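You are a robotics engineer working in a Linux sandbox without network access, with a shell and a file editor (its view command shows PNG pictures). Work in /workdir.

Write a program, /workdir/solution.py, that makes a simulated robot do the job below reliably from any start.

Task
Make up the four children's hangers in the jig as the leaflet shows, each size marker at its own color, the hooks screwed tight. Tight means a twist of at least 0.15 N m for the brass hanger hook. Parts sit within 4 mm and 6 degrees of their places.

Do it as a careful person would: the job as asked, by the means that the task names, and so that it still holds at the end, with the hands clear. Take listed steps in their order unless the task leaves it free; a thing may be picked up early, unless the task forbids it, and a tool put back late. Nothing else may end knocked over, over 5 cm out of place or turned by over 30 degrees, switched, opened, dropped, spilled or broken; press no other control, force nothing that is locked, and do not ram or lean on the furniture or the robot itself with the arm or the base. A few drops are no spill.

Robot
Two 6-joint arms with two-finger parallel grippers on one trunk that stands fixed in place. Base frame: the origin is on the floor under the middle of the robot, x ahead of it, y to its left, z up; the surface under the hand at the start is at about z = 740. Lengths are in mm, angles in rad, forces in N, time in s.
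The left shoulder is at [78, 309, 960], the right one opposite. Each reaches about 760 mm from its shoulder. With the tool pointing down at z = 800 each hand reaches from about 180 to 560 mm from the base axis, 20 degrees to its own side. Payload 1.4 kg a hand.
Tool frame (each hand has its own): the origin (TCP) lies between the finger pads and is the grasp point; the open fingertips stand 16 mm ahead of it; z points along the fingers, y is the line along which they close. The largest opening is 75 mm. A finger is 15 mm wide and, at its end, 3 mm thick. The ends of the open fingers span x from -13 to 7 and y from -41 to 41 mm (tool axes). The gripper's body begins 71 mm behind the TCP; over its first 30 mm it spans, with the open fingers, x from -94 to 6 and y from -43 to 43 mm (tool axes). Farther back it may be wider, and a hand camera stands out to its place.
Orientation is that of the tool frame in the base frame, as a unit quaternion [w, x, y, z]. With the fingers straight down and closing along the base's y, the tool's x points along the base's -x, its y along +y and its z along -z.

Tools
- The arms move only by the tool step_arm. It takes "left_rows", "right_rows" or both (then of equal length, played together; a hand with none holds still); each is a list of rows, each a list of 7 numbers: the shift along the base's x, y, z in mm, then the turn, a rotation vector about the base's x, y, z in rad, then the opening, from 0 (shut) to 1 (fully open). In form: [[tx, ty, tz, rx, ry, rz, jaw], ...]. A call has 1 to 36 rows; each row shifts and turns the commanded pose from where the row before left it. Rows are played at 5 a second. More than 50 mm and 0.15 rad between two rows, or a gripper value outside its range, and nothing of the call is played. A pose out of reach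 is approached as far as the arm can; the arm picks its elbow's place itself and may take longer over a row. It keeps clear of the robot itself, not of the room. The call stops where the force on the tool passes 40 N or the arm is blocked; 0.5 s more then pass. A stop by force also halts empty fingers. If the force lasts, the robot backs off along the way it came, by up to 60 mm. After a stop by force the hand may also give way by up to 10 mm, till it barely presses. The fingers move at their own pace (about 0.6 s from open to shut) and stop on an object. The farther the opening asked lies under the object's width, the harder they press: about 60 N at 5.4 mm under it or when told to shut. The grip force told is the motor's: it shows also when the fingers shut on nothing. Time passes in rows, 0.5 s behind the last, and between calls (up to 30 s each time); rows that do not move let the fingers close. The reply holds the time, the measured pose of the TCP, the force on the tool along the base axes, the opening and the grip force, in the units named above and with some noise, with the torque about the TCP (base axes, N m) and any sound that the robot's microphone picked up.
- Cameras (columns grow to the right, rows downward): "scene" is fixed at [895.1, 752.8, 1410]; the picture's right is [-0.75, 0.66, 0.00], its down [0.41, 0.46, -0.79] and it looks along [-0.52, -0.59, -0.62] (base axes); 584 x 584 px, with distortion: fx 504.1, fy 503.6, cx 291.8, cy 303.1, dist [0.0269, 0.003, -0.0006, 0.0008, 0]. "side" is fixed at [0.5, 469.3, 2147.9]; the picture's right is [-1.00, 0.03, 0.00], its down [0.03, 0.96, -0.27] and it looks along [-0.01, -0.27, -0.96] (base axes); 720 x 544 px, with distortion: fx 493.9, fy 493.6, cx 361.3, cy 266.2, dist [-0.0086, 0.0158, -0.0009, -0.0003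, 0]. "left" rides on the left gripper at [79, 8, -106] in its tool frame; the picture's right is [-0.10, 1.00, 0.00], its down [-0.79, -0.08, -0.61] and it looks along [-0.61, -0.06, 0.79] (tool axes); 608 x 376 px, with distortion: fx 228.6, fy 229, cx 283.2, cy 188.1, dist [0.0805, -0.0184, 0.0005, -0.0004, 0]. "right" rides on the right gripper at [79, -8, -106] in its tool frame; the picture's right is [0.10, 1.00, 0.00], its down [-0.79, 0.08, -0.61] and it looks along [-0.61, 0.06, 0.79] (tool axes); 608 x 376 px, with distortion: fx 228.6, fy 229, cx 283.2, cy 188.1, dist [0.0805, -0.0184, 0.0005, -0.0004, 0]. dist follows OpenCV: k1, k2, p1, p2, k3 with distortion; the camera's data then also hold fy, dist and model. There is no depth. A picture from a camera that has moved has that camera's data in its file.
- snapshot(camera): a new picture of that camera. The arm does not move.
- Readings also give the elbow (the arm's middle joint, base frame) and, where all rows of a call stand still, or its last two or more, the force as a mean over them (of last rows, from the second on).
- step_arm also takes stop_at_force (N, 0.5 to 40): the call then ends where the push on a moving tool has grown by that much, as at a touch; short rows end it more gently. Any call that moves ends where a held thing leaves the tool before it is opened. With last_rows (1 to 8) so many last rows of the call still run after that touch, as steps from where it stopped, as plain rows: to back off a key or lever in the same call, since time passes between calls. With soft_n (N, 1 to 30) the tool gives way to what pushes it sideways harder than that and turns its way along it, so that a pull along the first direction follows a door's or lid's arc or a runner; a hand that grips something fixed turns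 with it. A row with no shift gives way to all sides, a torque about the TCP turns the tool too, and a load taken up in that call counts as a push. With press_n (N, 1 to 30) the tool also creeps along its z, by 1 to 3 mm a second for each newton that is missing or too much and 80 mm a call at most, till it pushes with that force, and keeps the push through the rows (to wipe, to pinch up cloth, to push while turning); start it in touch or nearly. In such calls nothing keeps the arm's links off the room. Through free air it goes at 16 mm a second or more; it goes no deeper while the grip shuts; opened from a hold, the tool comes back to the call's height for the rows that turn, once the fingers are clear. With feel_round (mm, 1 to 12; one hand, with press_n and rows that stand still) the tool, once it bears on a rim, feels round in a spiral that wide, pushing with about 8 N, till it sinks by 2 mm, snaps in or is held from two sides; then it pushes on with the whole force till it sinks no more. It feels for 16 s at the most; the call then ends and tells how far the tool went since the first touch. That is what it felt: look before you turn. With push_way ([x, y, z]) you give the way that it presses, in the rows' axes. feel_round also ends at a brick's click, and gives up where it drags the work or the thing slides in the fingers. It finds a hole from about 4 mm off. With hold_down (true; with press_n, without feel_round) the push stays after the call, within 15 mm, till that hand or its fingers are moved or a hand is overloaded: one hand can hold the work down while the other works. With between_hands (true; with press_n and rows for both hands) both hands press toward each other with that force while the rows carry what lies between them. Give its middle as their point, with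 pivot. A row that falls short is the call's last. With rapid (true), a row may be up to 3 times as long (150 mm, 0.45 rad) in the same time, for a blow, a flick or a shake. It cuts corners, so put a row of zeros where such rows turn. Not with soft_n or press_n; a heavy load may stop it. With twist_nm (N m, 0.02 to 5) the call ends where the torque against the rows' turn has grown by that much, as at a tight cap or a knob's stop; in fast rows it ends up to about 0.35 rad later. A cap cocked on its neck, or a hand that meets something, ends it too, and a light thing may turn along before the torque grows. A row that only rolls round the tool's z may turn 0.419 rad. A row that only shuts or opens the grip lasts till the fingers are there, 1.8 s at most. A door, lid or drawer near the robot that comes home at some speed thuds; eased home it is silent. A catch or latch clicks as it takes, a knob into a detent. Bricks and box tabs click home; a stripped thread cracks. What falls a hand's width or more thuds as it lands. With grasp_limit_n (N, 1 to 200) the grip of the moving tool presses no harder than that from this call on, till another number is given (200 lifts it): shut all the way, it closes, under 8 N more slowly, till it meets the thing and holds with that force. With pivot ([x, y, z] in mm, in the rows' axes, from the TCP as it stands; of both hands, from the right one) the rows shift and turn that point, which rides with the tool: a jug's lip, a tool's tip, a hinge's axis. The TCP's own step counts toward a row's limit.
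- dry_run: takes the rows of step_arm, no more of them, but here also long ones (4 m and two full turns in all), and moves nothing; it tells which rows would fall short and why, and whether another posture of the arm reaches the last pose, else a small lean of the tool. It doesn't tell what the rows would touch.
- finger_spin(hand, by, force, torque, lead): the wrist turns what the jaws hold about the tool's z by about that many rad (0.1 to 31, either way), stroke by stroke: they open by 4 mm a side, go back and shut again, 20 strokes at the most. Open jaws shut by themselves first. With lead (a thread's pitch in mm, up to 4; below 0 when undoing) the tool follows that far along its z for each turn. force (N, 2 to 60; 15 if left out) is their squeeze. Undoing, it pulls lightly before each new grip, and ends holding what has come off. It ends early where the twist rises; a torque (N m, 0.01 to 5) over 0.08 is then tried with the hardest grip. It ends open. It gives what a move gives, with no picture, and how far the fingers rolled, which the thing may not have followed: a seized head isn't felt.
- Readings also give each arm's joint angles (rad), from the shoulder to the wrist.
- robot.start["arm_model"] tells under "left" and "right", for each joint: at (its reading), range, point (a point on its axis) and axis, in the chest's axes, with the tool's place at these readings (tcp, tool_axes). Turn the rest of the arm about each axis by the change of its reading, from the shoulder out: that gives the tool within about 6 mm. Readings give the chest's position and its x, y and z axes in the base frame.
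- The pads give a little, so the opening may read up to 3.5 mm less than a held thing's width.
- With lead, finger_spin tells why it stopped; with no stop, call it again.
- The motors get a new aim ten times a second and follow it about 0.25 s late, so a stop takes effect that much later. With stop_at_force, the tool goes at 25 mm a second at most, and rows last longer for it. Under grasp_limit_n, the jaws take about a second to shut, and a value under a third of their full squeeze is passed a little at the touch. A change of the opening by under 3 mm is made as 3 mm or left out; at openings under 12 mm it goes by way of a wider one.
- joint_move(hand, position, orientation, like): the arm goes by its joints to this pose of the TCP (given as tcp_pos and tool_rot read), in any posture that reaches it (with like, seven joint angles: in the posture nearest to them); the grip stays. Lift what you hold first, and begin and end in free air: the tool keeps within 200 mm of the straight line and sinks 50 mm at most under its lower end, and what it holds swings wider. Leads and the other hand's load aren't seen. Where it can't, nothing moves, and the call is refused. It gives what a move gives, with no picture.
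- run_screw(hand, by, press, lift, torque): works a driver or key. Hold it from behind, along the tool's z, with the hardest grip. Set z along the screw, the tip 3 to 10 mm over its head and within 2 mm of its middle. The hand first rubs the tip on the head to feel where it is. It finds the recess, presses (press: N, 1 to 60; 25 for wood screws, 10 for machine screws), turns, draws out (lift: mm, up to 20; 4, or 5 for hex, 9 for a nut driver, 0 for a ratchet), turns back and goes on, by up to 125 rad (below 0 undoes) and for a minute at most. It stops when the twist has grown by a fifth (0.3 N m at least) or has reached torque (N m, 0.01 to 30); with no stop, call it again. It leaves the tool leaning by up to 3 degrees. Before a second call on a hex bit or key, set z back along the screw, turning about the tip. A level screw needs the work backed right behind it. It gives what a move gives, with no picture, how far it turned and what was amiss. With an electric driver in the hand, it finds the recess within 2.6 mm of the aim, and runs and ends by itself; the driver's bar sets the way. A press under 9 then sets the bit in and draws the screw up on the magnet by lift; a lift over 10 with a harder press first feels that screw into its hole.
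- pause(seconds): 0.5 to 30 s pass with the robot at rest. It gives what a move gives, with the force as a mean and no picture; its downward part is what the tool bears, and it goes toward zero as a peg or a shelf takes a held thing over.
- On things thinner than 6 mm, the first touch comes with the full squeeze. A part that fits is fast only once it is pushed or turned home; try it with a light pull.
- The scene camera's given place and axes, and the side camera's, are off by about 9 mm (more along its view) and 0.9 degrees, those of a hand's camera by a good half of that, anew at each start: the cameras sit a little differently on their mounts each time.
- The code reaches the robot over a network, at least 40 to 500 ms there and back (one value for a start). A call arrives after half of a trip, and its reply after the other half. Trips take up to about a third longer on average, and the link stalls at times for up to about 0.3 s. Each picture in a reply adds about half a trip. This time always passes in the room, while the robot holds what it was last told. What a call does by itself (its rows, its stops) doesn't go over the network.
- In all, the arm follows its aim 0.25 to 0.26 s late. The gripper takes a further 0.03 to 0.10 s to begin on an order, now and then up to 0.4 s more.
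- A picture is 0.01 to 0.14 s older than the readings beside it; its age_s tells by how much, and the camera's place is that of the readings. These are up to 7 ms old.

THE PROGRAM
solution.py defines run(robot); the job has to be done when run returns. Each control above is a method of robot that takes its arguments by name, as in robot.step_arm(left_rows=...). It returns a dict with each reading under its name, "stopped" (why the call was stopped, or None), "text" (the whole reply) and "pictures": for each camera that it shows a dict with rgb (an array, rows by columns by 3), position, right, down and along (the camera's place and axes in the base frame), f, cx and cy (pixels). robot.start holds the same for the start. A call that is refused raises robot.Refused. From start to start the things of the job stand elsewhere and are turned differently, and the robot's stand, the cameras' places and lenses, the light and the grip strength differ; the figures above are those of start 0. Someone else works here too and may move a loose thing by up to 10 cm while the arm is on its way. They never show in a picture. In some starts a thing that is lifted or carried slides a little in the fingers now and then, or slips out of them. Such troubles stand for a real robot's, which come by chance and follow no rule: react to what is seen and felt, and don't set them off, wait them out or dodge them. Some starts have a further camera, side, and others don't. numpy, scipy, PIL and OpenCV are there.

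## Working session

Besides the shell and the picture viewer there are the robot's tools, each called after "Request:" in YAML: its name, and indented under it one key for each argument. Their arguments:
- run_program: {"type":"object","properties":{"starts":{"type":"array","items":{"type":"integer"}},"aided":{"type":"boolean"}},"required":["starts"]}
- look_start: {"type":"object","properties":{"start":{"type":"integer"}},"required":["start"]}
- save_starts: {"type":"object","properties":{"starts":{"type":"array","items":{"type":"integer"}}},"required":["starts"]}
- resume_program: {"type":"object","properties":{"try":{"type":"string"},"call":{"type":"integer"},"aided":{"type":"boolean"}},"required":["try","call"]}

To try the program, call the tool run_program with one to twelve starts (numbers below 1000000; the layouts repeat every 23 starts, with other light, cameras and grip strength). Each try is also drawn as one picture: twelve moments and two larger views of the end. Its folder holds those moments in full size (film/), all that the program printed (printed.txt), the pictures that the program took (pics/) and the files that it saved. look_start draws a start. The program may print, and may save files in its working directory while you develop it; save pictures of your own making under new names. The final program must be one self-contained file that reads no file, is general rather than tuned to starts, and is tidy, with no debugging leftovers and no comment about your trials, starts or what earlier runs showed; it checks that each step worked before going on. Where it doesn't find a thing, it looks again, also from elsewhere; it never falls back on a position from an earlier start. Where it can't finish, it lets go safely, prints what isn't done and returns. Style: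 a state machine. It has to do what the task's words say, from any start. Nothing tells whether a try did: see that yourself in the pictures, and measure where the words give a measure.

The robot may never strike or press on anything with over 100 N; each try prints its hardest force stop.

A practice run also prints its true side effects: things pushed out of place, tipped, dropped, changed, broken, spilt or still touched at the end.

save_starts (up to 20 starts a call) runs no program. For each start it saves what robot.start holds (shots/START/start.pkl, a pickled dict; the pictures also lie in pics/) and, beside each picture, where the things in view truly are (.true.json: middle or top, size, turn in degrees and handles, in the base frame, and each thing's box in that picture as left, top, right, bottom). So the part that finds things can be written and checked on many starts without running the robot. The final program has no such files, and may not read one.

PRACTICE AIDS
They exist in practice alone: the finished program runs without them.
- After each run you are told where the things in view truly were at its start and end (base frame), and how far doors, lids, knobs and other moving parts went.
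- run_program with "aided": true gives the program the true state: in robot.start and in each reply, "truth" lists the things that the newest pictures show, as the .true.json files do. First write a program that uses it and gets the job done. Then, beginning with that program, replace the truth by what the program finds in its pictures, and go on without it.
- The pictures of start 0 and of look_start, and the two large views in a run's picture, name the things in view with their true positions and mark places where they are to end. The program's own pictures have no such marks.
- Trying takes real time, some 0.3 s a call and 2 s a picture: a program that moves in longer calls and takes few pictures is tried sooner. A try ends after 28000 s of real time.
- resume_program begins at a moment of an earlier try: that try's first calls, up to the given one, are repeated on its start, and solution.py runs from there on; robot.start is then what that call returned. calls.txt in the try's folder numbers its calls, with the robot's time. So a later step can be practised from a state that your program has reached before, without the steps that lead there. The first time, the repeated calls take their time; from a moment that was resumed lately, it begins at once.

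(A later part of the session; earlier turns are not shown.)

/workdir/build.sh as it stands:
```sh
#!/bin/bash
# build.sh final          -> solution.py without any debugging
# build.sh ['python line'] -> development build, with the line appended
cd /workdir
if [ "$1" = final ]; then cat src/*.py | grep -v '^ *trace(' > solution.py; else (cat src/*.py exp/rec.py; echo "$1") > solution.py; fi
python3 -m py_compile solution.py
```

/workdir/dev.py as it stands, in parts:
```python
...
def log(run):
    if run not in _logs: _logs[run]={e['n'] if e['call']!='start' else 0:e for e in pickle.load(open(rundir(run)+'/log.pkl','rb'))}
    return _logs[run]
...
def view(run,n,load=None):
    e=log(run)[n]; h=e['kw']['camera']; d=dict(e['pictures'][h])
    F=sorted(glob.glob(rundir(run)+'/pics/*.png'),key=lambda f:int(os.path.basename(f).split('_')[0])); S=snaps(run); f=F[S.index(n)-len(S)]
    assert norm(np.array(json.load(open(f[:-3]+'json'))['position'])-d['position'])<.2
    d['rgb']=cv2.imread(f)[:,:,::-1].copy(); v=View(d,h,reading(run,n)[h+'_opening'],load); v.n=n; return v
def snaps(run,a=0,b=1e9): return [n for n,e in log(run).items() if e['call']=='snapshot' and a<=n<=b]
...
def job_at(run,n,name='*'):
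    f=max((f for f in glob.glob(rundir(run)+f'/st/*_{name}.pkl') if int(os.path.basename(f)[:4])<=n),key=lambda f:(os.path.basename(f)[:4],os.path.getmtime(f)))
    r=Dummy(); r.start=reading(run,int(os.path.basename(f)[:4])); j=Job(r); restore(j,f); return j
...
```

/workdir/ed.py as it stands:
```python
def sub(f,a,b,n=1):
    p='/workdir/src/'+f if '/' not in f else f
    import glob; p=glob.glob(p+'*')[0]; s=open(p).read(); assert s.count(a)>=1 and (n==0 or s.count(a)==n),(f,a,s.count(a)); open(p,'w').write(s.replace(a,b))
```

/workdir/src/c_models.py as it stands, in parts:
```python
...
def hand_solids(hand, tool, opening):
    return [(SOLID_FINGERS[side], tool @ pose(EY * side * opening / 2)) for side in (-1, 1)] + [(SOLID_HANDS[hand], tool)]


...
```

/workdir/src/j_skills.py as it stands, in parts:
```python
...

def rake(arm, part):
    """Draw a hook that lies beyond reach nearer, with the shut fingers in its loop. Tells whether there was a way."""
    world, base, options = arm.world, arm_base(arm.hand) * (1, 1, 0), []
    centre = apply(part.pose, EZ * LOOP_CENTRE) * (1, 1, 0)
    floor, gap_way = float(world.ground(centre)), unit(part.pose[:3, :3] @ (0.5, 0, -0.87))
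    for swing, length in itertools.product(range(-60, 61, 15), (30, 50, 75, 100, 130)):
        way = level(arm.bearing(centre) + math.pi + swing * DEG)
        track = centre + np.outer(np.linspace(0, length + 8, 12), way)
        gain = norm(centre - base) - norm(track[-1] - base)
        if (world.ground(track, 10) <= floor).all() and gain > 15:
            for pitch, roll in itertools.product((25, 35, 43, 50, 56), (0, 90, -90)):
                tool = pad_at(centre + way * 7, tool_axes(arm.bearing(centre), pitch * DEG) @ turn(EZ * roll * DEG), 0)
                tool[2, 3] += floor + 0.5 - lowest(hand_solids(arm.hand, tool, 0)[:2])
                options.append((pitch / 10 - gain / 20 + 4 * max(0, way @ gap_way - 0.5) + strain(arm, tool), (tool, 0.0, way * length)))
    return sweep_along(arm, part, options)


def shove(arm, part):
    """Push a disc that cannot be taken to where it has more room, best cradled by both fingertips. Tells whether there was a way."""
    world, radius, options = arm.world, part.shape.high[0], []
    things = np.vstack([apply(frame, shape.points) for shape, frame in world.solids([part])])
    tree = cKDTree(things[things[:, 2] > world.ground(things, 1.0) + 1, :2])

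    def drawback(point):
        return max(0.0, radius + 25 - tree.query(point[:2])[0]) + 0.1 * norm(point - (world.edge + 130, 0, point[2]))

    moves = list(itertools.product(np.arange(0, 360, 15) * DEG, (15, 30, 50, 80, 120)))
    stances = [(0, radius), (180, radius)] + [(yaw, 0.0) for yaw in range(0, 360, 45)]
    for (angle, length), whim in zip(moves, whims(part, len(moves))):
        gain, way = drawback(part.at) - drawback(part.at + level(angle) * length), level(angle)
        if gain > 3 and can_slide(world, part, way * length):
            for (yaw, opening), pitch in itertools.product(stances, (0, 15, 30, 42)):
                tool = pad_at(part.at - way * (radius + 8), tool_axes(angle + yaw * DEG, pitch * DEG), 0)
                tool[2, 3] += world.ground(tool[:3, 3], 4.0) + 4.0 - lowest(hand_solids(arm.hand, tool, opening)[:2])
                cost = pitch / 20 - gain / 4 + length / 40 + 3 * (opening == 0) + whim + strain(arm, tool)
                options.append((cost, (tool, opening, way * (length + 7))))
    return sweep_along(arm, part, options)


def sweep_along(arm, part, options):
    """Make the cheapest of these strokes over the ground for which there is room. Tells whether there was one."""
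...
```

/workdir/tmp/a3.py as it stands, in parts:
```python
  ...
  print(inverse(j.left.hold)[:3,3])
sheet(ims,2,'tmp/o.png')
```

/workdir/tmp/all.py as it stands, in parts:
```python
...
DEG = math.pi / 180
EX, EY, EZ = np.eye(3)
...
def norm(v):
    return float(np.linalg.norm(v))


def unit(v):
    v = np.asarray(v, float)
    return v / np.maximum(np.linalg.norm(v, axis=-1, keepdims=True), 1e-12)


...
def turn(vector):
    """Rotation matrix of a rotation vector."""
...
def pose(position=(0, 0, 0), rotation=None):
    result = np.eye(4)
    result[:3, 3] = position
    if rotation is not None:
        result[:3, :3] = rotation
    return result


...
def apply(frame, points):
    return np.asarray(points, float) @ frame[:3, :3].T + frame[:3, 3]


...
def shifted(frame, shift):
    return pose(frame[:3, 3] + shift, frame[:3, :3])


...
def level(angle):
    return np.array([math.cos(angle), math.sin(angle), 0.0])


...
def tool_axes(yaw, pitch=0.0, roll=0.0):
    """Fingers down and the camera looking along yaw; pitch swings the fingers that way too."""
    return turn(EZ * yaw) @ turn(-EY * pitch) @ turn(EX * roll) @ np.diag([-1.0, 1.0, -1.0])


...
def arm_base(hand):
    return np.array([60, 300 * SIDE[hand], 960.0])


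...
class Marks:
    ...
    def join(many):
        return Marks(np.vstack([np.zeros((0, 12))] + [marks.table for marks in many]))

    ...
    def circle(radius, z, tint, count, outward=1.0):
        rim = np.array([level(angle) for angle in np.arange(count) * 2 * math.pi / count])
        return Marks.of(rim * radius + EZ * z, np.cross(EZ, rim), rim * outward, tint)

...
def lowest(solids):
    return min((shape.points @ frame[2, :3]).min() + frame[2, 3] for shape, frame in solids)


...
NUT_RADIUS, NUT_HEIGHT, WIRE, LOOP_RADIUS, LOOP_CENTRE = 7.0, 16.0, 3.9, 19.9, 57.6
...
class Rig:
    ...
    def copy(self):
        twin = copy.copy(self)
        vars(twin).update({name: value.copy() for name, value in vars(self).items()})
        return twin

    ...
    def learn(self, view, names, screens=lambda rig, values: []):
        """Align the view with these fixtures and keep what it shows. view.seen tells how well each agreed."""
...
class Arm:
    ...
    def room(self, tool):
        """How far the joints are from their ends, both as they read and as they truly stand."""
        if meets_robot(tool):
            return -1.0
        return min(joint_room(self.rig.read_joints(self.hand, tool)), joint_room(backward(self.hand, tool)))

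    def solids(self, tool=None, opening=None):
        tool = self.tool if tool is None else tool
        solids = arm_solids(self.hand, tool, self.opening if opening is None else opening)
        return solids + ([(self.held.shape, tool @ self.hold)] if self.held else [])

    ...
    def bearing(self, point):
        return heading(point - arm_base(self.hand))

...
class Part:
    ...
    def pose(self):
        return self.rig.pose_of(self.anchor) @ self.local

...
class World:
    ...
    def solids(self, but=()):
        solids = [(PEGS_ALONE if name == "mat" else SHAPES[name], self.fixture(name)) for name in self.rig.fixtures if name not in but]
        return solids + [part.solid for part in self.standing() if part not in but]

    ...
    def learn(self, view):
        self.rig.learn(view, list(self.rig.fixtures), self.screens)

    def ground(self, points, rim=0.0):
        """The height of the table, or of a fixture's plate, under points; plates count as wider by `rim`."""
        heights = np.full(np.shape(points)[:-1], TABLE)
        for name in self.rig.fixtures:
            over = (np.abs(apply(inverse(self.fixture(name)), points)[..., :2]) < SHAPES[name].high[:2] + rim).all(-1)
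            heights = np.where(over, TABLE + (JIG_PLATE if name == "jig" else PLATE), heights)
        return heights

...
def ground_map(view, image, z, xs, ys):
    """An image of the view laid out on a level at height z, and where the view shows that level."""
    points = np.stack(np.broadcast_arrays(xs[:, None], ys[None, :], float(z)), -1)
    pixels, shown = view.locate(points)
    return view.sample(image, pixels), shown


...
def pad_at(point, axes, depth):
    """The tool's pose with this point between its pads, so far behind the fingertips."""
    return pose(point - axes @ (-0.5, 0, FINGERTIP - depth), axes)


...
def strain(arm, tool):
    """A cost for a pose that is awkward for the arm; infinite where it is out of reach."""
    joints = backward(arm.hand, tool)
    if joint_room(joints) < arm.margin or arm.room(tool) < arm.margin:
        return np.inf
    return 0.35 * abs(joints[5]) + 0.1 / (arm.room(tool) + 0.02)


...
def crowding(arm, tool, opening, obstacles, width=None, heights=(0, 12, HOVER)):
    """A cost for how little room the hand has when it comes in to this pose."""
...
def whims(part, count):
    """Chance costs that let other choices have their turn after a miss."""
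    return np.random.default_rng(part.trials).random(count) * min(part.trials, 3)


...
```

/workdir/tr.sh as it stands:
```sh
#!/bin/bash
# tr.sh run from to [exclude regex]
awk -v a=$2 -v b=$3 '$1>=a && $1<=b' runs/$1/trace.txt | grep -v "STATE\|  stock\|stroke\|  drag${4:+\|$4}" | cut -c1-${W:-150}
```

```bash
cd /workdir && cat > tmp/r2.py <<'E'
from dev import *
j=job_at('024_start1',1554,'make_room'); w=j.world; part=j.part
arm=j.right
base=arm_base('right')*(1,1,0); b=arm.bearing(part.at)
for roll in (0,30,45,60,75,90,105,-60,-90):
    out=[]
    for pitch in range(40,68,2):
        def T(r):
            tool = pad_at(base+level(b)*r, tool_axes(b, pitch * DEG) @ turn(EZ * roll * DEG), 0)
            tool[2, 3] += 740.5 - lowest(hand_solids(arm.hand, tool, 0)[:2]); return tool
        rs=[r for r in range(600,800,3) if arm.room(T(r))>0.06]
        t=T(700)
        low=lowest(hand_solids(arm.hand,t,0)[2:])-740
        if low>0: out.append('%d:%d(%d)'%(pitch,max(rs,default=0),low))
    print(roll,' '.join(out))
E
python3 -c "exec(open('tmp/r2.py').read())"; sed -n 1,133p src/c_models.py | grep -n -A40 "def hand_solids\|FINGERS =" | head -90; grep -n "sweep" runs/023_start*/trace.txt | head -20
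```

```text
0 40:663(21) 42:669(16) 44:678(11) 46:684(6) 48:693(1)
30 40:666(22) 42:675(17) 44:681(12) 46:690(7) 48:696(2)
45 40:672(27) 42:678(22) 44:687(18) 46:693(13) 48:699(8) 50:705(3)
60 40:678(35) 42:684(32) 44:693(27) 46:699(23) 48:705(19) 50:711(14) 52:717(10) 54:723(5) 56:726(1)
75 40:684(33) 42:693(30) 44:699(27) 46:705(24) 48:711(21) 50:717(18) 52:723(15) 54:726(12) 56:732(9) 58:735(6) 60:741(3) 62:744(0)
90 40:693(33) 42:699(30) 44:705(27) 46:711(24) 48:717(21) 50:723(18) 52:729(15) 54:732(12) 56:738(9) 58:741(6) 60:744(3) 62:747(0)
105 40:702(19) 42:708(15) 44:714(12) 46:720(8) 48:726(5) 50:729(1)
-60 40:678(35) 42:684(32) 44:693(29) 46:699(27) 48:705(24) 50:711(21) 52:717(18) 54:723(15) 56:726(12) 58:732(9) 60:735(5) 62:741(1)
-90 40:693(33) 42:699(30) 44:705(27) 46:711(24) 48:717(21) 50:723(18) 52:729(15) 54:732(12) 56:738(9) 58:741(6) 60:744(3) 62:747(0)
102:def hand_solids(hand, tool, opening):
103-    return [(SOLID_FINGERS[side], tool @ pose(EY * side * opening / 2)) for side in (-1, 1)] + [(SOLID_HANDS[hand], tool)]
104-
105-
106-def arm_solids(hand, tool, opening):
107-    """The hand in the room, with the link behind it, whose motor stands far out."""
108-    wrist = apply(tool, WRIST_IN_TOOL)
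109-    out = level(heading(wrist - arm_base(hand)))
110-    along, across = unit(out * (tool[:3, 2] @ out) + EZ * tool[2, 2]), np.array([-out[1], out[0], 0.0])
111-    return hand_solids(hand, tool, opening) + [(SOLID_WRIST, pose(wrist, np.array([along, across, np.cross(along, across)]).T))]
112-
113-
114-def meets_robot(tool):
115-    """Whether a hand at this pose comes too near the robot's own stand or the foot of an arm."""
116-    if tool[0, 3] > 370:
117-        return False
118-    x, y, z = apply(tool, HAND_HULL).T
119-    return bool((((x < 166) & (z < 868) & (np.abs(y) < 470)) | ((np.hypot(x - 60, np.abs(y) - 300) < 78) & (z < 1080))).any())
120-
121-
122:SOLID_FINGERS = {side: solid_finger(side) for side in (-1, 1)}
123-SOLID_HANDS = {hand: solid_hand(hand) for hand in HANDS}
124-SOLID_WRIST = Shape([lathe([(33, -30), (33, 80)], None, 14, 8), box(-112, -30, -44, 44, -36, 36, None, 14)])
125-HAND_HULL = np.vstack([apply(frame, shape.points) for shape, frame in hand_solids("left", np.eye(4), WIDEST)])[::3]
126:FINGERS = {side: finger_shape(side) for side in (-1, 1)}
127-PALM = Shape([box(-94, 10, -62, 62, -101, -50, "dark")])
128-PEGS_ALONE = Shape(mat_shape().pieces[1:])
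129-STRIP = Shape([box(-138, 138, -69, -45, 13, 17, None)])
130-PLAIN_JIG = jig_shape(False)
131-SHAPES = {"jig": jig_shape(True), "rack": rack_shape(), "mat": mat_shape(), "body": body_shape(), "hook": hook_shape(),
132-          "ring": disc_shape(RING_RADIUS, RING_HEIGHT + 0.2, "cedar"),
133-          **{colour: disc_shape(MARKER_RADIUS - 0.1, MARKER_HEIGHT + 0.2, colour) for colour in COLOURS}}
runs/023_start30/trace.txt:417: 921 sweep hook [716.2 -18.9 751.9] [ 0.8 0.3 -0.6] [ -47.6 -121. 0. ]
```

```bash
cd /workdir && sed -n 95,189p src/a_geom.py
```

```text
def turned_about(frame, point, rotation):
    return pose(point + rotation @ (frame[:3, 3] - point), rotation @ frame[:3, :3])


def blend(a, b, share):
    """The pose this share of the straight way from a to b."""
    return pose(a[:3, 3] + share * (b[:3, 3] - a[:3, 3]), turn(share * turn_vector(b[:3, :3] @ a[:3, :3].T)) @ a[:3, :3])


def apart(a, b):
    """The distance and the angle between two poses."""
    return norm(a[:3, 3] - b[:3, 3]), norm(turn_vector(b[:3, :3] @ a[:3, :3].T))


def heading(direction):
    return math.atan2(direction[1], direction[0])


def level(angle):
    return np.array([math.cos(angle), math.sin(angle), 0.0])


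def tilt_of(frame):
    return math.acos(np.clip(frame[2, 2], -1, 1))


def tool_axes(yaw, pitch=0.0, roll=0.0):
    """Fingers down and the camera looking along yaw; pitch swings the fingers that way too."""
    return turn(EZ * yaw) @ turn(-EY * pitch) @ turn(EX * roll) @ np.diag([-1.0, 1.0, -1.0])


# ======================================================================================
# Arm kinematics
# ======================================================================================

JOINT_LOW = np.array([-2.583, -1.535, 0.42, -1.535, 0.035, -2.059])
JOINT_HIGH = np.array([3.019, 2.059, 3.054, 1.535, 3.106, 2.059])
JOINT_HOME = np.array([0, 0, math.pi / 2, 0, math.pi / 2, 0])
JOINT_POINTS = np.array([[0, 0, 0], [20, 0, 0], [20, 0, 264], [265, 0, 324], [339, 0, 324], [339, 0, 324.0]])
TOOL_AT_HOME = pose((505.3, 0, 280), np.array([[0, 0, 1], [0, 1, 0], [-1, 0, 0.0]]))
UPPER_ARM, FOREARM, FOREARM_BEND = 264.0, math.hypot(245, 60), math.atan2(60, 245)
WRIST_LINK, WRIST_IN_TOOL = 74.0, np.array([-44, 0, -166.3])


def arm_base(hand):
    return np.array([60, 300 * SIDE[hand], 960.0])


def forward(hand, joints):
    """The tool's pose, and a point on and the direction of each joint's axis."""
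    side = SIDE[hand]
    frame, points, axes = pose(arm_base(hand)), [], []
    for point, axis, angle in zip(JOINT_POINTS, (-side * EZ, EY, EY, EY, side * EZ, -side * EX), joints - JOINT_HOME):
        points.append(apply(frame, point))
        axes.append(frame[:3, :3] @ axis)
        rotation = turn(axis * angle)
        frame = frame @ pose(point - rotation @ point, rotation)
    return frame @ TOOL_AT_HOME, np.array(points), np.array(axes)


def backward(hand, tool):
    """Joint angles for a pose of the tool (elbow up), or None where it is too far."""
    side = SIDE[hand]
    wx, wy, wz = apply(tool, WRIST_IN_TOOL) - arm_base(hand)
    swing = math.atan2(wy, wx)
    out, across = level(swing), level(swing + math.pi / 2)
    fingers = tool[:3, 2]
    pitch = math.atan2(-fingers[2], fingers @ out)
    far = math.hypot(wx, wy) - JOINT_POINTS[1, 0] - WRIST_LINK * math.cos(pitch)
    high = wz + WRIST_LINK * math.sin(pitch)
    span = math.hypot(far, high)
    if not 60 < span < UPPER_ARM + FOREARM - 0.5:
        return None
    shoulder = math.atan2(far, high) - math.acos((UPPER_ARM ** 2 + span ** 2 - FOREARM ** 2) / (2 * UPPER_ARM * span))
    elbow = math.pi / 2 + FOREARM_BEND - math.acos((UPPER_ARM ** 2 + FOREARM ** 2 - span ** 2) / (2 * UPPER_ARM * FOREARM))
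    up = out * math.sin(pitch) + EZ * math.cos(pitch)
    sideways = math.asin(max(-1.0, min(1.0, fingers @ across)))
    beside = across * math.cos(sideways) - (out * math.cos(pitch) - EZ * math.sin(pitch)) * math.sin(sideways)
    roll = math.atan2(tool[:3, 1] @ up, tool[:3, 1] @ beside)
    return JOINT_HOME + [-side * swing, shoulder, elbow, pitch - shoulder - elbow, side * sideways, -side * roll]


def joint_room(joints):
    """How far the joint nearest to its end is from it; below zero where there is no posture."""
    return -1.0 if joints is None else float(min((joints - JOINT_LOW).min(), (JOINT_HIGH - joints).min()))


def gravity_torques(hand, joints):
    """Rough torques of the arm's own weight about its joints, N m."""
    tool, points, axes = forward(hand, joints)
    weights = np.array([0, 12, 10, 4, 4, 6.0])
    centres = np.array([points[0], points[1:3].mean(0), points[2:4].mean(0), points[3:5].mean(0), points[4],
                        apply(tool, (-35, 0, -90))])
    levers = np.array([weights[i:] @ (centres[i:] - points[i]) for i in range(6)])
    return (levers[:, 0] * axes[:, 1] - levers[:, 1] * axes[:, 0]) / 1000
```

```bash
cd /workdir && cat > tmp/r3.py <<'E'
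from dev import *
j=job_at('024_start1',1554,'make_room'); w=j.world; part=j.part
S=snaps('024_start1',1547,1554); print(S)
ims=[]
for n in S:
    v=view('024_start1',n); w.learn(v)
    xs,ys=np.arange(900,550,-0.7),np.arange(200,-250,-0.7)
    im,sh=ground_map(v,v.rgb.astype(np.float32),740,xs,ys)
    im=(im*sh[...,None]).astype(np.uint8)[:,:,::-1].copy()
    for x in range(600,900,50):
        for y in range(-200,200,50):
            cv2.circle(im,(int((200-y)/.7),int((900-x)/.7)),2,(0,0,255),-1)
            if x%100==0 and y%100==0: cv2.putText(im,f'{x},{y}',(int((200-y)/.7),int((900-x)/.7)),0,.35,(0,0,255))
    ims.append(im)
cv2.imwrite('tmp/o.png',np.hstack([ims[0],ims[-1]]))
E
python3 -c "exec(open('tmp/r3.py').read())"; sed -n 1,100p src/c_models.py
```

```text
[1547, 1550, 1552, 1554]


# ======================================================================================
# The gripper and the things of the job
# ======================================================================================

def camera_mount(position, axes):
    u, _, vt = np.linalg.svd(np.array(axes))
    return pose(position, u @ vt)


MOUNT = {"left": camera_mount((79.54, 8.17, -107.31), [[-.09751, -.78698, -.60922], [.99523, -.0772, -.05957], [-.00015, -.61213, .79076]]),
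         "right": camera_mount((80.28, -8.55, -107.18), [[.09732, -.78711, -.60909], [.99525, .07708, .05941], [.00019, -.61198, .79087]])}
WIDEST = 75.0
FINGERTIP = 16.0
HOVER = 40.0

COLOURS = ("pink", "yellow", "green", "blue")
DISCS = ("ring",) + COLOURS
COUNTS = {"body": 4, "ring": 4, **dict.fromkeys(COLOURS, 1), "hook": 4}
# Hues are log(red / green) and log(blue / green), against the table's.
HUES = {"body": (0.22, -0.35), "ring": (0.52, -0.22), "pink": (0.45, 0.17), "yellow": (0.17, -0.9),
        "green": (-0.55, -0.35), "blue": (-0.45, 0.45), "hook": (0.14, -0.58)}
GROUND_HUES = np.float32([(0, 0), (-0.22, -0.05)])
LOOKS_AS_LARGE_AS = {"body": 5000, "ring": 900, **dict.fromkeys(COLOURS, 400), "hook": 650}
SLOTS = (-99.0, -33.0, 33.0, 99.0)
RACK_SLOTS = (-60.0, -20.0, 20.0, 60.0)
PEGS = [(x, y) for x in (0.0, 70.0) for y in SLOTS]
PLATE = 8.0
JIG_PLATE, JIG_TOP, WALLS = 15.7, 62.0, 24.0
BODY_TOP, STUD_TOP, BODY_WIDTH = 62.0, 94.0, 11.0
RING_RADIUS, RING_HEIGHT = 18.0, 9.0
MARKER_RADIUS, MARKER_HEIGHT = 10.5, 16.0
NUT_RADIUS, NUT_HEIGHT, WIRE, LOOP_RADIUS, LOOP_CENTRE = 7.0, 16.0, 3.9, 19.9, 57.6


def finger_shape(side):
    """Cross-sections are (z, front x, back x, inner y, outer y)."""
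    sections = [(16, 3.75, -4.5, 0.2, 2.2), (12, 7.5, -8.7, 0.2, 2.65), (7.2, 4.9, -11.4, -0.3, 4.4),
                (-28, 7.9, -44.5, 1.6, 11.8), (-50.6, 4.7, -65.3, 3.5, 25.4)]
    rings = [[(x, y * side, z) for x in (front, back) for y in (inner, outer)] for z, front, back, inner, outer in sections]
    return Shape([Piece(a + b, "dark", 1.0 if a is rings[0] else 2.0) for a, b in zip(rings, rings[1:])])


def jig_shape(strip):
    """The strip with the colour patches lies on the -y side; without it the jig looks the same both ways round."""
    pieces = [box(-139.7, 139.7, -69.4, 69.4, 0, 15, "dark", 5)]
    drawn, patches = [], [Marks.rectangle(-135.2, 135.2, -67.15, -46.7, 15, "light", 5)]
    for x in SLOTS:
        for side in (-1, 1):
            a, b = sorted((x + side * 7.8, x + side * 11.9))
            pieces.append(box(a, b, -42, 42, 15, 61, "wall", 6))
            drawn.append(Marks.rectangle(a, b, -42, 42, 61, "any", 6))
            patches.append(Marks.line((x + side * 27.1, -62, 15), (x + side * 27.1, -52, 15), EX * side, "dark", 2.5))
    return Shape(pieces, drawn + patches * strip)


def rack_shape():
    return Shape([box(-141.7, 141.7, -85, 85, 0, 6.3, "mat", 5)] + [box(-30, 30, y - 11, y + 11, 6.3, 45, None) for y in RACK_SLOTS])


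def mat_shape():
    peg = lathe([(2.15, 6.5), (2.15, 16)], "wood", sides=8).corners
    return Shape([box(-105.1, 105.1, -135.2, 135.2, 0, 6.5, "mat", 5)] + [Piece(peg + (x, y, 0), "wood", 2) for x, y in PEGS])


def body_shape():
    half = [(0, 34.6), (0, 60.6), (22, 60.6), (128.8, 14), (128.8, 3.5), (119.8, 0)]
    halves = [slab([(side * x, z) for x, z in half], 10.3, "wood") for side in (-1, 1)]
    return Shape(halves + [lathe([(3, 60.6), (3, STUD_TOP)], None, sides=12)])


def disc_shape(radius, height, tint):
    holes = [Marks.circle(3.55, side * height / 2, tint, 12, -1) for side in (-1, 1)]
    return Shape([lathe([(radius, -height / 2), (radius, height / 2)], tint, 3, 32)], holes)


def loop_point(angle):
    return np.array([LOOP_RADIUS * math.cos(angle), 0, LOOP_CENTRE + LOOP_RADIUS * math.sin(angle)])


def hook_shape():
    """The nut's foot is at the origin, the loop stands in the x-z plane and is open toward +x."""
    knots = [(0, 0, NUT_HEIGHT), (0, 0, 20.6), (0, 0, 25.2), (-1.35, 0, 31.7)] + [loop_point(a) for a in np.linspace(215, -34, 12) * DEG]
    path = np.array(splev(np.linspace(0, 1, 64), splprep(np.array(knots).T, s=0)[0])).T
    return Shape([lathe([(NUT_RADIUS, 0), (NUT_RADIUS, NUT_HEIGHT)], "brass", 2, 16), Wire(path, WIRE, "brass")])


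def solid_finger(side):
    sections = [(16, 4, -5, 3), (11, 7.5, -10, 3.2), (0, 7.5, -19, 6.2), (-28, 8, -50, 12), (-50, 8, -92, 26), (-71, 8, -94, 26)]
    rings = [[(x, y * side, z) for x in (front, back) for y in (0, outer)] for z, front, back, outer in sections]
    return Shape([Piece(a + b, None) for a, b in zip(rings, rings[1:])])


def solid_hand(hand):
    """The gripper's body, the wrist, and the camera on its bracket."""
    camera = apply(MOUNT[hand], box(-23, 23, -23, 23, -24, 3, None).corners)
    wrist = lathe([(40, -240), (40, -101)], None, 12, 10).corners + (-44, 0, 0)
    return Shape([box(-94, 8, -45, 45, -101, -62, None), Piece(wrist, None), Piece(camera, None), box(-10, 80, -20, 20, -145, -115, None)])
```

View /workdir/tmp/o.png

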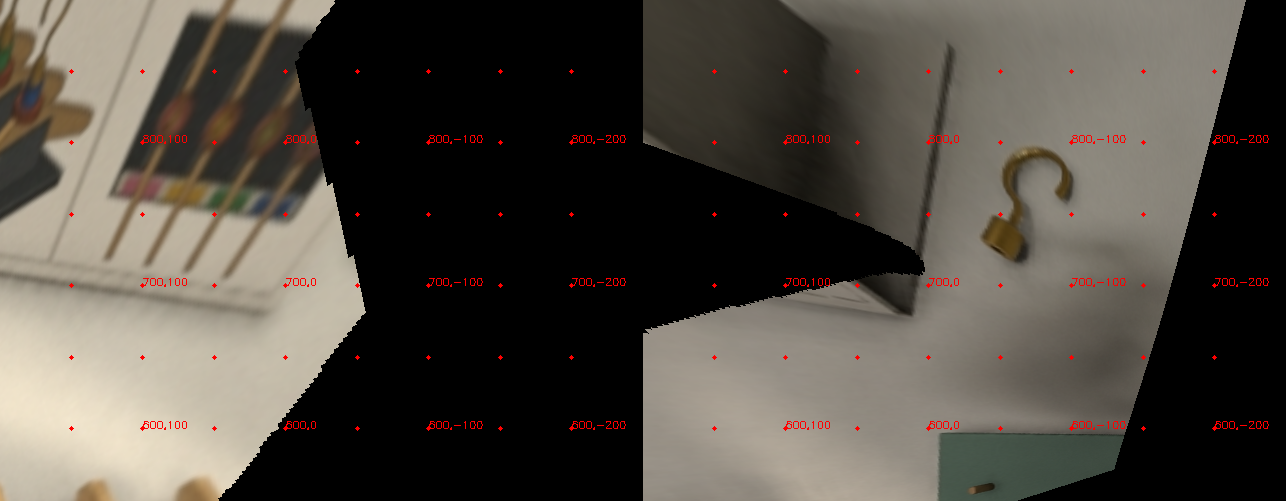

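```bash
cd /workdir && cat > tmp/p1.py <<'E'
from ed import sub
s=open('src/j_skills.py').read()
a=s.index('def rake('); b=s.index('def shove(')
new='''def rake(arm, part):
    """Draw a hook that lies beyond reach nearer, with the shut fingers in its loop or on its nut. Tells whether there was a way."""
    world, base, options = arm.world, arm_base(arm.hand) * (1, 1, 0), []
    loop, nut = (apply(part.pose, EZ * z) * (1, 1, 0) for z in (LOOP_CENTRE, NUT_HEIGHT / 2))
    floor, gap_way = float(world.ground(loop)), unit(part.pose[:3, :3] @ (0.5, 0, -0.87))
    moves = list(itertools.product(range(-60, 61, 15), (30, 50, 75, 100, 130)))
    for (swing, length), whim in zip(moves, whims(part, len(moves))):
        way = level(arm.bearing(loop) + math.pi + swing * DEG)
        escape = 4 * max(0, way @ gap_way - 0.5)
        for spot, height, risk in ((loop + way * 7, 0.5, escape), (loop + unit(base - loop) * 9, 0.5, escape + 1), (nut, 10.0, NUT_RISK)):
            track = spot + np.outer(np.linspace(0, length + 8, 12), way)
            gain = norm(spot - base) - norm(track[-1] - base)
            if (world.ground(track, 10) <= floor).all() and gain > 15:
                for pitch, roll in itertools.product((25, 35, 43, 50, 56, 59), (0, 90, -90)):
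                    tool = pad_at(spot, tool_axes(arm.bearing(spot), pitch * DEG) @ turn(EZ * roll * DEG), 0)
                    tool[2, 3] += floor + height - lowest(hand_solids(arm.hand, tool, 0)[:2])
                    options.append((pitch / 10 - gain / 20 + risk + whim + strain(arm, tool), (tool, 0.0, way * length)))
    return sweep_along(arm, part, options)


NUT_RISK = 3.0


'''
open('src/j_skills.py','w').write(s[:a]+new+s[b:])
E
PYTHONPATH=. python3 tmp/p1.py; cat > tmp/r4.py <<'E'
from dev import *
import dev
j=job_at('024_start1',1554,'make_room'); w=j.world; part=j.part
print(part.trials); part.trials=0
def sw(arm,part,options):
    obstacles = arm.world.keep_out + arm.world.solids([part])
    for c,(tool,opening,stroke) in sorted(options,key=lambda p:p[0])[:400]:
        if c==np.inf: break
        e=crowding(arm, tool, opening, obstacles)
        e2=max(crowding(arm, shifted(tool, stroke * k / 4), opening, obstacles, heights=(0,)) for k in (1, 2, 3, 4))
        if tool[2,3]<758 or c<7: print(round(c,1),tool[:3,3].round(),tool[:3,2].round(2),stroke.round(),e,e2)
dev.sweep_along=sw
rake(j.right,part)
E
python3 -c "exec(open('tmp/r4.py').read())" | head -40; cat exp/rec.py
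```

```text
8
2.1 [716. -63. 763.] [ 0.7  0.3 -0.6] [-110.  -70.    0.] 0.0 0.0
2.1 [716. -64. 763.] [ 0.7  0.3 -0.6] [-110.  -70.    0.] 0.0 0.0
2.2 [754. -83. 751.] [ 0.8  0.3 -0.5] [-124.  -39.    0.] 0.0 inf
2.2 [754. -82. 751.] [ 0.8  0.3 -0.5] [-124.  -39.    0.] 0.0 inf
2.2 [715. -63. 762.] [ 0.8  0.3 -0.6] [-110.  -70.    0.] inf inf
2.3 [755. -83. 751.] [ 0.8  0.2 -0.5] [-110.  -70.    0.] 0.0 inf
2.3 [755. -84. 751.] [ 0.8  0.2 -0.5] [-110.  -70.    0.] 0.0 inf
2.4 [715. -64. 762.] [ 0.8  0.3 -0.5] [-110.  -70.    0.] inf inf
2.5 [754. -80. 751.] [ 0.8  0.3 -0.5] [-130.   -5.    0.] 0.0 inf
2.5 [754. -81. 751.] [ 0.8  0.3 -0.5] [-130.   -5.    0.] 0.0 inf
2.6 [715. -64. 761.] [ 0.8  0.3 -0.6] [-110.  -70.    0.] 0.0 1.3631143426960677
2.6 [715. -63. 761.] [ 0.8  0.3 -0.6] [-110.  -70.    0.] 0.0 0.2582735634358008
2.7 [756. -85. 751.] [ 0.8  0.2 -0.5] [-88. -96.   0.] 0.0 inf
2.7 [756. -86. 751.] [ 0.8  0.2 -0.5] [-88. -96.   0.] 0.0 inf
2.8 [716. -63. 763.] [ 0.7  0.3 -0.6] [-88. -96.   0.] 0.0 0.0
2.8 [716. -64. 763.] [ 0.7  0.3 -0.6] [-88. -96.   0.] 0.0 0.0
2.9 [715. -64. 761.] [ 0.8  0.3 -0.5] [-110.  -70.    0.] 0.0 inf
2.9 [715. -63. 761.] [ 0.8  0.3 -0.5] [-110.  -70.    0.] 0.0 2.782204127040898
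3.0 [715. -63. 762.] [ 0.8  0.3 -0.6] [-88. -96.   0.] inf inf
3.0 [752. -82. 751.] [ 0.8  0.3 -0.5] [-124.  -39.    0.] 0.0 inf
3.0 [753. -83. 751.] [ 0.8  0.3 -0.5] [-124.  -39.    0.] 0.0 inf
3.0 [752. -82. 751.] [ 0.8  0.3 -0.5] [-110.  -70.    0.] 0.0 inf
3.0 [753. -83. 751.] [ 0.8  0.3 -0.5] [-110.  -70.    0.] 0.0 inf
3.2 [715. -64. 762.] [ 0.8  0.3 -0.5] [-88. -96.   0.] inf inf
3.2 [754. -78. 751.] [ 0.8  0.3 -0.5] [-127.   28.    0.] 0.0 inf
3.2 [754. -79. 751.] [ 0.8  0.3 -0.5] [-127.   28.    0.] 0.0 inf
3.3 [752. -82. 751.] [ 0.8  0.3 -0.5] [-130.   -5.    0.] 0.0 inf
3.3 [753. -83. 751.] [ 0.8  0.3 -0.5] [-130.   -5.    0.] 0.0 inf
3.3 [752. -82. 751.] [ 0.8  0.3 -0.5] [-88. -96.   0.] 0.0 inf
3.3 [753. -83. 751.] [ 0.8  0.3 -0.5] [-88. -96.   0.] 0.0 inf
3.4 [715. -64. 761.] [ 0.8  0.3 -0.6] [-88. -96.   0.] 0.0 1.378787196078748
3.4 [715. -63. 761.] [ 0.8  0.3 -0.6] [-88. -96.   0.] 0.0 0.5429960892156946
3.4 [716. -63. 763.] [ 0.7  0.3 -0.6] [-95. -30.   0.] 0.0 0.0
3.4 [716. -64. 763.] [ 0.7  0.3 -0.6] [-95. -30.   0.] 0.0 0.0
3.5 [715. -63. 762.] [ 0.8  0.3 -0.6] [-95. -30.   0.] inf inf
3.5 [716. -63. 763.] [ 0.7  0.3 -0.6] [-84. -54.   0.] 0.0 0.0
3.5 [716. -64. 763.] [ 0.7  0.3 -0.6] [-84. -54.   0.] 0.0 0.0
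3.6 [758. -86. 751.] [ 0.8  0.2 -0.5] [ -60. -115.    0.] 0.0 0.0
3.6 [758. -87. 751.] [ 0.8  0.2 -0.5] [ -60. -115.    0.] 0.0 inf


import glob, os, pickle, time, traceback
np.set_printoptions(suppress=True,precision=1,linewidth=400)
def show(a,b): return difference(a,b)/[1,1,1,DEG,DEG,DEG]
def show_in(tool,a,b): return np.r_[tool[:3,:3].T@(b[:3,3]-a[:3,3]),tool[:3,:3].T@turn_vector(b[:3,:3]@a[:3,:3].T)/DEG]
TRACE=[]
def fmt(x):
    if isinstance(x,(float,np.floating)): return '%.2f'%x
    if isinstance(x,dict): return '{'+' '.join(f'{k}:{fmt(v)}' for k,v in x.items())+'}'
    if isinstance(x,(list,tuple)): return '('+' '.join(map(fmt,x))+')'
    return ' '.join(str(x).split()) if isinstance(x,np.ndarray) else str(x)
def trace(*a):
    r=Rec.one
    with open('trace.txt','a') as f: f.write(f'{r.n:4d} '+' '.join(map(fmt,a))+'\n')
class Rec:
    one=None
    def __init__(s,robot):
        Rec.one=s; s.r=robot; s.start=robot.start; s.Refused=robot.Refused; s.n=0; s.t=robot.start.get('t',0); s.log=[]; s.keep(robot.start,'start',{})
    def keep(s,o,name,kw):
        s.log.append(dict(o,call=name,kw=kw,n=s.n,pictures={c:{k:v for k,v in p.items() if k!='rgb'} for c,p in (o.get('pictures') or {}).items()}))
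    def __getattr__(s,name):
        def f(**kw):
            s.n+=1; o=getattr(s.r,name)(**kw); s.keep(o,name,kw); s.last=o; s.t=o.get('t',s.t)
            for line in o.get('text','').split('\n'):
                if any(w in line.lower() for w in ('sound','heard','thud','click','crack')): trace('SOUND',line[:200])
            return o
        return f
    def save(s): pickle.dump(s.log,open('log.pkl','wb'))
def dump(job,name):
    w=job.world; r=job.robot; ix=lambda p: w.parts.index(p) if p in w.parts else None
    os.makedirs('st',exist_ok=True)
    pickle.dump(dict(rig={k:q for k,q in vars(w.rig).items() if k!='shapes'},world={k:q for k,q in vars(w).items() if k not in('rig','arms','parts','keep_out')},
      keep_out=[(s.low,s.high,p) for s,p in w.keep_out],state=name,resume=job.resume.__name__,part=ix(job.part),
      job={k:q for k,q in vars(job).items() if k not in('robot','world','left','right','resume','part')},
      parts=[{k:q for k,q in vars(p).items() if k not in('shape','rig')} for p in w.parts],n=r.n,number=next(View.numbers),
      arms={h:dict({k:q for k,q in vars(a).items() if k not in('robot','world','rig','held')},held=ix(a.held)) for h,a in w.arms.items()}),open(f'st/{r.n:04d}_{name}.pkl','wb'))
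def restore(job,f):
    w=job.world; s=pickle.load(open(f,'rb')); vars(w.rig).update(s['rig']); w.rig.shapes={n:SHAPES[n] for n in w.rig.fixtures}; vars(w).update(s['world'])
    w.keep_out=[(Shape([box(*np.c_[a,b].ravel(),None,200)]),p) for a,b,p in s['keep_out']]
    for d in s['parts']:
        p=Part('ring',w.rig,'mat',np.eye(4),0); vars(p).update(d,shape=SHAPES[d['kind']]); w.parts.append(p)
    for h,d in s['arms'].items(): vars(w.arms[h]).update(d); w.arms[h].held=None if d['held'] is None else w.parts[d['held']]
    vars(job).update(s['job']); job.resume=getattr(job,s['resume']); job.part=None if s['part'] is None else w.parts[s['part']]
    View.numbers=itertools.count(s['number']+1); job.robot.n=s['n']
    return getattr(job,s['state'])
def wrap_states(job,until):
    def wrapped(name,f):
        def g(self):
            if name not in('survey','choose'): dump(self,name)
            trace('STATE',name,round(self.robot.t),'cpu',round(time.process_time()))
            if until(self,name): return None
            try: return f(self)
            except (Setback,self.robot.Refused) as e: trace('SETBACK',e,[fr.name for fr in traceback.extract_tb(e.__traceback__)][2:]); raise
        g.__name__=name; return g
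    for name in ('survey','place_jig','choose','seek','fetch','make_room','align','pass_on','mount','screw','check','inspect','recover','finish'):
        setattr(Job,name,wrapped(name,getattr(Job,name)))
def run(robot):
    robot=Rec(robot); wrap_states(None,UNTIL); job=Job(robot); state=job.survey
    try:
        if robot.t>0: state=restore(job,RESUME)
        BEFORE(job); job.run(state); job.report()
    except Exception: trace(traceback.format_exc()); traceback.print_exc(limit=-2)
    finally: robot.save(); trace('END',round(robot.t),'cpu',round(time.process_time()))
UNTIL=lambda job,name: job.attempts['setbacks']>12
BEFORE=lambda job: None
RESUME=NoneTraceback (most recent call last):
  File "<string>", line 1, in <module>
    exec(open('tmp/r4.py').read())
    ~~~~^^^^^^^^^^^^^^^^^^^^^^^^^^
  File "<string>", line 13, in <module>
  File "/workdir/tmp/all.py", line 2121, in rake
    return sweep_along(arm, part, options)
  File "<string>", line 11, in sw
BrokenPipeError: [Errno 32] Broken pipe
```

```bash
cd /workdir && ls runs/024_start1/st | tail -14 | head -4; ./build.sh "RESUME='/workdir/runs/024_start1/st/1509_make_room.pkl'; BEFORE=lambda job: setattr(job.part,'trials',0); UNTIL=lambda job,name: job.attempts['setbacks']>10 or name=='mount'"; sed -n 1505,1512p runs/024_start1/calls.txt | cut -c1-150
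```

```text
1390_screw.pkl
1496_check.pkl
1502_fetch.pkl
1509_make_room.pkl
1505 2805.5 s snapshot
1506 2807.7 s step_arm
1507 2807.8 s snapshot
1508 2813.0 s step_arm
1509 2813.1 s snapshot
1510 2815.3 s step_arm
1511 2819.9 s step_arm
1512 2823.6 s step_arm
```

Request:
resume_program:
  try: "024_start1"
  call: 1509
  aided: true

```text
start 1: the program ran to its end; ended at 3068 s after 132 calls; force stops 0; side effects: hanger hook0 is still touched; picture: runs/025_start1/film.png
truly, at the start (base frame, mm): hanger jig middle [485.0, 210.0, 771.0], turned -12.0 degrees; hanger body middle [470.0, 513.0, 795.0], turned 8.0 degrees; cedar ring middle [518.0, -59.0, 752.0], turned 42.0 degrees; pink size marker middle [491.0, -189.0, 756.0], turned -36.0 degrees; hanger body middle [476.0, 474.0, 795.0], turned 8.0 degrees; cedar ring middle [390.0, -18.0, 752.0], turned 176.0 degrees; yellow size marker middle [510.0, 0.0, 752.0], turned -166.0 degrees; hanger body middle [482.0, 434.0, 795.0], turned 8.0 degrees; cedar ring middle [547.0, -282.0, 752.0], turned -24.0 degrees; green size marker middle [505.0, -230.0, 756.0], turned 99.0 degrees; hanger body middle [488.0, 394.0, 795.0], turned 8.0 degrees; cedar ring middle [384.0, -185.0, 750.0], turned -158.0 degrees; blue size marker middle [506.0, -141.0, 756.0], turned 16.0 degrees; brass hanger hook middle [759.0, -62.0, 745.0], turned 70.0 degrees; brass hanger hook middle [630.0, -58.0, 749.0], turned -69.0 degrees; brass hanger hook middle [544.0, -205.0, 753.0], turned 91.0 degrees
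truly, at the end (base frame, mm): hanger jig middle [419.0, 190.0, 771.0], turned -88.0 degrees; hanger body middle [416.0, 288.0, 803.0], turned 2.0 degrees; cedar ring middle [420.0, 157.0, 822.0], turned 41.0 degrees; pink size marker middle [415.0, 288.0, 835.0], turned -101.0 degrees; hanger body middle [418.0, 223.0, 803.0], turned 1.0 degrees; cedar ring middle [422.0, 91.0, 822.0], turned 173.0 degrees; yellow size marker middle [418.0, 222.0, 835.0], turned -162.0 degrees; hanger body middle [420.0, 157.0, 803.0], turned 2.0 degrees; cedar ring middle [415.0, 288.0, 822.0], turned 90.0 degrees; green size marker middle [420.0, 157.0, 835.0], turned 24.0 degrees; hanger body middle [422.0, 91.0, 803.0], turned 2.0 degrees; cedar ring middle [418.0, 223.0, 822.0], turned -157.0 degrees; blue size marker middle [422.0, 91.0, 835.0], turned 123.0 degrees; brass hanger hook middle [450.0, -16.0, 947.0], turned -178.0 degrees; brass hanger hook middle [422.0, 91.0, 883.0], turned -177.0 degrees; brass hanger hook middle [420.0, 157.0, 883.0], turned -177.0 degrees
Not done: the hook at the pink patch.
```

```bash
cd /workdir && ./tr.sh 025_start1 1509 1700 | head -60
```

```text
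1509 sweep hook [715. -64. 762.6] [ 0.7 0.3 -0.6] [-109.9 -69.5 0. ]
1515   again hook 0.87 [ 2.1 -2.8 0.1] {}
1524 == hook 0 2
1530   found hook 0.79 [753.5 -70. 743.7] 95
1530 == hook 0 3
1536 sweep hook [713. -63. 762.6] [ 0.7 0.3 -0.6] [-109.8 -69.7 0. ]
1539   again hook 0.82 [ 1.8 -4.8 0.1] {}
1548 == hook 0 4
1552   found hook 0.81 [751.2 -70.9 744.5] 95
1552 == hook 0 5
1558 sweep hook [714. -61.1 762.6] [ 0.7 0.3 -0.6] [-109.8 -69.5 0. ]
1563   again hook 0.78 [ 2.6 -4.7 0.1] {}
1572 == hook 0 6
1578   found hook 0.81 [751.5 -71.3 744.1] 95
1578 == hook 0 7
1584 sweep hook [713.1 -62. 762.6] [ 0.7 0.3 -0.6] [-109.9 -69.5 0. ]
1588   again hook 0.84 [ 1.5 -4.7 0.1] {}
1593 == hook 0 8
1597   found hook 0.89 [750.6 -72.2 744.4] 95
1597 == hook 0 9
1603 sweep hook [750.9 -88.9 751.9] [ 0.8 0.2 -0.6] [-88.3 -95.4 0. ]
1606   again hook 0.71 [ 4. -2.1 0.4] {}
1612 == hook 0 10
1618 pick right hook [ 672.1 -161.9 742.9] 95 4.30 [ 0.5 -0.3 -0.8] 27.00
1621   again hook 0.89 [ 0.8 -1. -0.1] {mat:0.74}
1627   grasp hook [ 0.7 0.5 -0.2] 12.70 [5.1 1.5 3.4]
1629   load hook 12.70 ((0.65 [-1.6 0. -0.2 0.1 0.1 0. ]) (0.75 [-0. 0. -2.9 0.5 0.4 -0.4])) 2
1629    merits (0.71 0.66)
1629 hand over [446.8 -61.9 938.9] [ 0. 0.9 -0.4] [ 0.2 -0.9 -0.4]
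1633   load hook 12.70 ((0.98 [-0. 0. -0.2 -0. 0.3 0.1]) (1.00 [ 0.6 0. -1.2 -0.3 0.4 0.3])) 2
1633    merits (1.07 0.94)
1633   other hand 0.26 [-0. 2.8 3.2]
1636   grasp hook [ 0.5 -0.4 -0.3] 2.80 [-0.2 -0.6 0.7]
1640   other hand 0.30 [ 2.6 -4.2 -0.6]
1640   from the side 0.85 [ 0.1 0.6 -1. -1. 0.2 0.3]
1641 END 3068 cpu 33
```

```bash
cd /workdir && cat > tmp/r5.py <<'E'
from dev import *
L=log('025_start1')
for n in list(range(1514,1525))+list(range(1539,1549))+list(range(1606,1613)):
    e=L[n]
    if e['call']=='step_arm': print(n,np.sum(e['kw']['right_rows'],0)[:3].round(1),e['right_tcp_pos'],e['right_ft_force'],e['stopped'])
    else: print(n,[(t['centre'],t.get('yaw')) for t in e['truth'] if 'hook' in t['name']])
E
python3 -c "exec(open('tmp/r5.py').read())"
```

```text
1514 [ 0.9 -0.1  1.8] [721.6, -56.9, 818.6] [-1.0, -0.8, -0.2] None
1515 [([759.0, -62.0, 745.0], 70.0), ([422.0, 91.0, 883.0], -177.0), ([420.0, 157.0, 883.0], -177.0)]
1516 [  2.7  -3.3 -22.2] [724.2, -60.8, 797.5] [0.4, 0.6, 0.6] None
1517 [ 0.1  0.8 -0.6] [725.2, -60.1, 797.4] [-5.4, -1.1, 0.7] None
1518 [-0.9  0.1 -0.5] [723.3, -59.6, 795.0] [2.1, 1.2, -1.5] None
1519 [ 1.  -0.4  1.9] [724.3, -60.1, 795.7] [-6.4, -1.2, 0.9] None
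1520 [0.  0.1 1.2] [724.1, -60.7, 797.4] [3.3, 1.2, -1.1] None
1521 [  0.3  -0.2 -10.6] [725.3, -60.1, 791.2] [-1.1, -1.0, 1.1] None
1522 [-118.9  -65.7   -4.3] [606.2, -124.7, 781.9] [1.8, 1.3, -1.2] None
1523 [ 5.1  3.3 17.7] [611.5, -121.1, 800.7] [1.0, 0.9, -2.9] None
1524 [-18.   -6.5  16.1] [593.2, -128.1, 816.9] [1.9, 0.2, -0.9] None
1539 [([758.0, -62.0, 745.0], 69.0), ([422.0, 91.0, 883.0], -177.0), ([420.0, 157.0, 883.0], -177.0)]
1540 [  2.5  -5.6 -22.1] [722.5, -61.0, 795.6] [-7.4, -1.3, 1.3] None
1541 [-1.2  0.7  1. ] [720.6, -60.4, 794.8] [2.6, 1.0, -1.1] None
1542 [0.7 0.1 1.8] [721.6, -59.7, 797.6] [-5.1, -1.4, 1.0] None
1543 [-0.3 -0.6 -1. ] [721.8, -60.0, 797.5] [-1.5, -1.7, -0.9] None
1544 [-0.5 -0.3 -0.9] [721.0, -60.4, 796.7] [1.9, -0.1, -0.3] None
1545 [  0.3  -0.2 -10.6] [722.2, -59.8, 790.2] [0.4, 0.3, 0.7] None
1546 [-118.1  -66.7   -4.1] [601.9, -126.3, 780.1] [0.7, 0.6, 0.0] None
1547 [ 5.1  3.3 17.7] [606.1, -123.6, 797.3] [-0.7, -0.5, -2.0] None
1548 [-18.   -6.5  16.1] [588.9, -130.0, 812.9] [1.6, 0.8, -1.1] None
1606 [([755.0, -63.0, 745.0], 64.0), ([422.0, 91.0, 883.0], -177.0), ([420.0, 157.0, 883.0], -177.0)]
1607 [  6.3  -5.6 -20.5] [766.5, -93.6, 792.5] [-7.9, -1.1, 2.9] None
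1608 [-0.4 -0.2 -2.3] [766.9, -93.7, 790.3] [-4.2, 0.2, 1.4] None
1609 [  0.6  -1.2 -10.3] [768.5, -95.5, 784.2] [-1.0, -0.2, 2.4] None
1610 [-102.8  -82.7   -7.4] [665.5, -178.5, 773.3] [2.1, 1.5, -0.3] None
1611 [ 4.   4.6 17.7] [666.9, -174.6, 787.8] [-0.5, -0.6, -1.4] None
1612 [-19.8  -6.   14. ] [647.0, -180.5, 800.0] [1.9, 0.5, -0.6] None
```

```bash
cd /workdir && sed -i 's/(nut, 10.0, NUT_RISK)/(nut, 3.0, NUT_RISK)/' src/j_skills.py && ./build.sh "NUT_RISK=-3; RESUME='/workdir/runs/024_start1/st/1509_make_room.pkl'; BEFORE=lambda job: setattr(job.part,'trials',0); UNTIL=lambda job,name: job.robot.n>1560"
```

```text
(no output)
```

Request:
resume_program:
  try: "024_start1"
  call: 1509
  aided: true

```text
start 1: the program ran to its end; ended at 2932 s after 64 calls; force stops 0; side effects: none; picture: runs/026_start1/film.png
truly, at the start (base frame, mm): hanger jig middle [485.0, 210.0, 771.0], turned -12.0 degrees; hanger body middle [470.0, 513.0, 795.0], turned 8.0 degrees; cedar ring middle [518.0, -59.0, 752.0], turned 42.0 degrees; pink size marker middle [491.0, -189.0, 756.0], turned -36.0 degrees; hanger body middle [476.0, 474.0, 795.0], turned 8.0 degrees; cedar ring middle [390.0, -18.0, 752.0], turned 176.0 degrees; yellow size marker middle [510.0, 0.0, 752.0], turned -166.0 degrees; hanger body middle [482.0, 434.0, 795.0], turned 8.0 degrees; cedar ring middle [547.0, -282.0, 752.0], turned -24.0 degrees; green size marker middle [505.0, -230.0, 756.0], turned 99.0 degrees; hanger body middle [488.0, 394.0, 795.0], turned 8.0 degrees; cedar ring middle [384.0, -185.0, 750.0], turned -158.0 degrees; blue size marker middle [506.0, -141.0, 756.0], turned 16.0 degrees; brass hanger hook middle [759.0, -62.0, 745.0],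 turned 70.0 degrees; brass hanger hook middle [630.0, -58.0, 749.0], turned -69.0 degrees; brass hanger hook middle [544.0, -205.0, 753.0], turned 91.0 degrees
truly, at the end (base frame, mm): hanger jig middle [419.0, 190.0, 771.0], turned -88.0 degrees; hanger body middle [416.0, 288.0, 803.0], turned 2.0 degrees; cedar ring middle [420.0, 157.0, 822.0], turned 41.0 degrees; pink size marker middle [415.0, 288.0, 835.0], turned -101.0 degrees; hanger body middle [418.0, 223.0, 803.0], turned 1.0 degrees; cedar ring middle [422.0, 91.0, 822.0], turned 173.0 degrees; yellow size marker middle [418.0, 222.0, 835.0], turned -162.0 degrees; hanger body middle [420.0, 157.0, 803.0], turned 2.0 degrees; cedar ring middle [415.0, 288.0, 822.0], turned 90.0 degrees; green size marker middle [420.0, 157.0, 835.0], turned 24.0 degrees; hanger body middle [422.0, 91.0, 803.0], turned 2.0 degrees; cedar ring middle [418.0, 223.0, 822.0], turned -157.0 degrees; blue size marker middle [422.0, 91.0, 835.0], turned 123.0 degrees; brass hanger hook middle [762.0, -61.0, 745.0], turned 61.0 degrees; brass hanger hook middle [422.0, 91.0, 883.0], turned -177.0 degrees; brass hanger hook middle [420.0, 157.0, 883.0], turned -177.0 degrees
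Not done: the hook at the pink patch.
```

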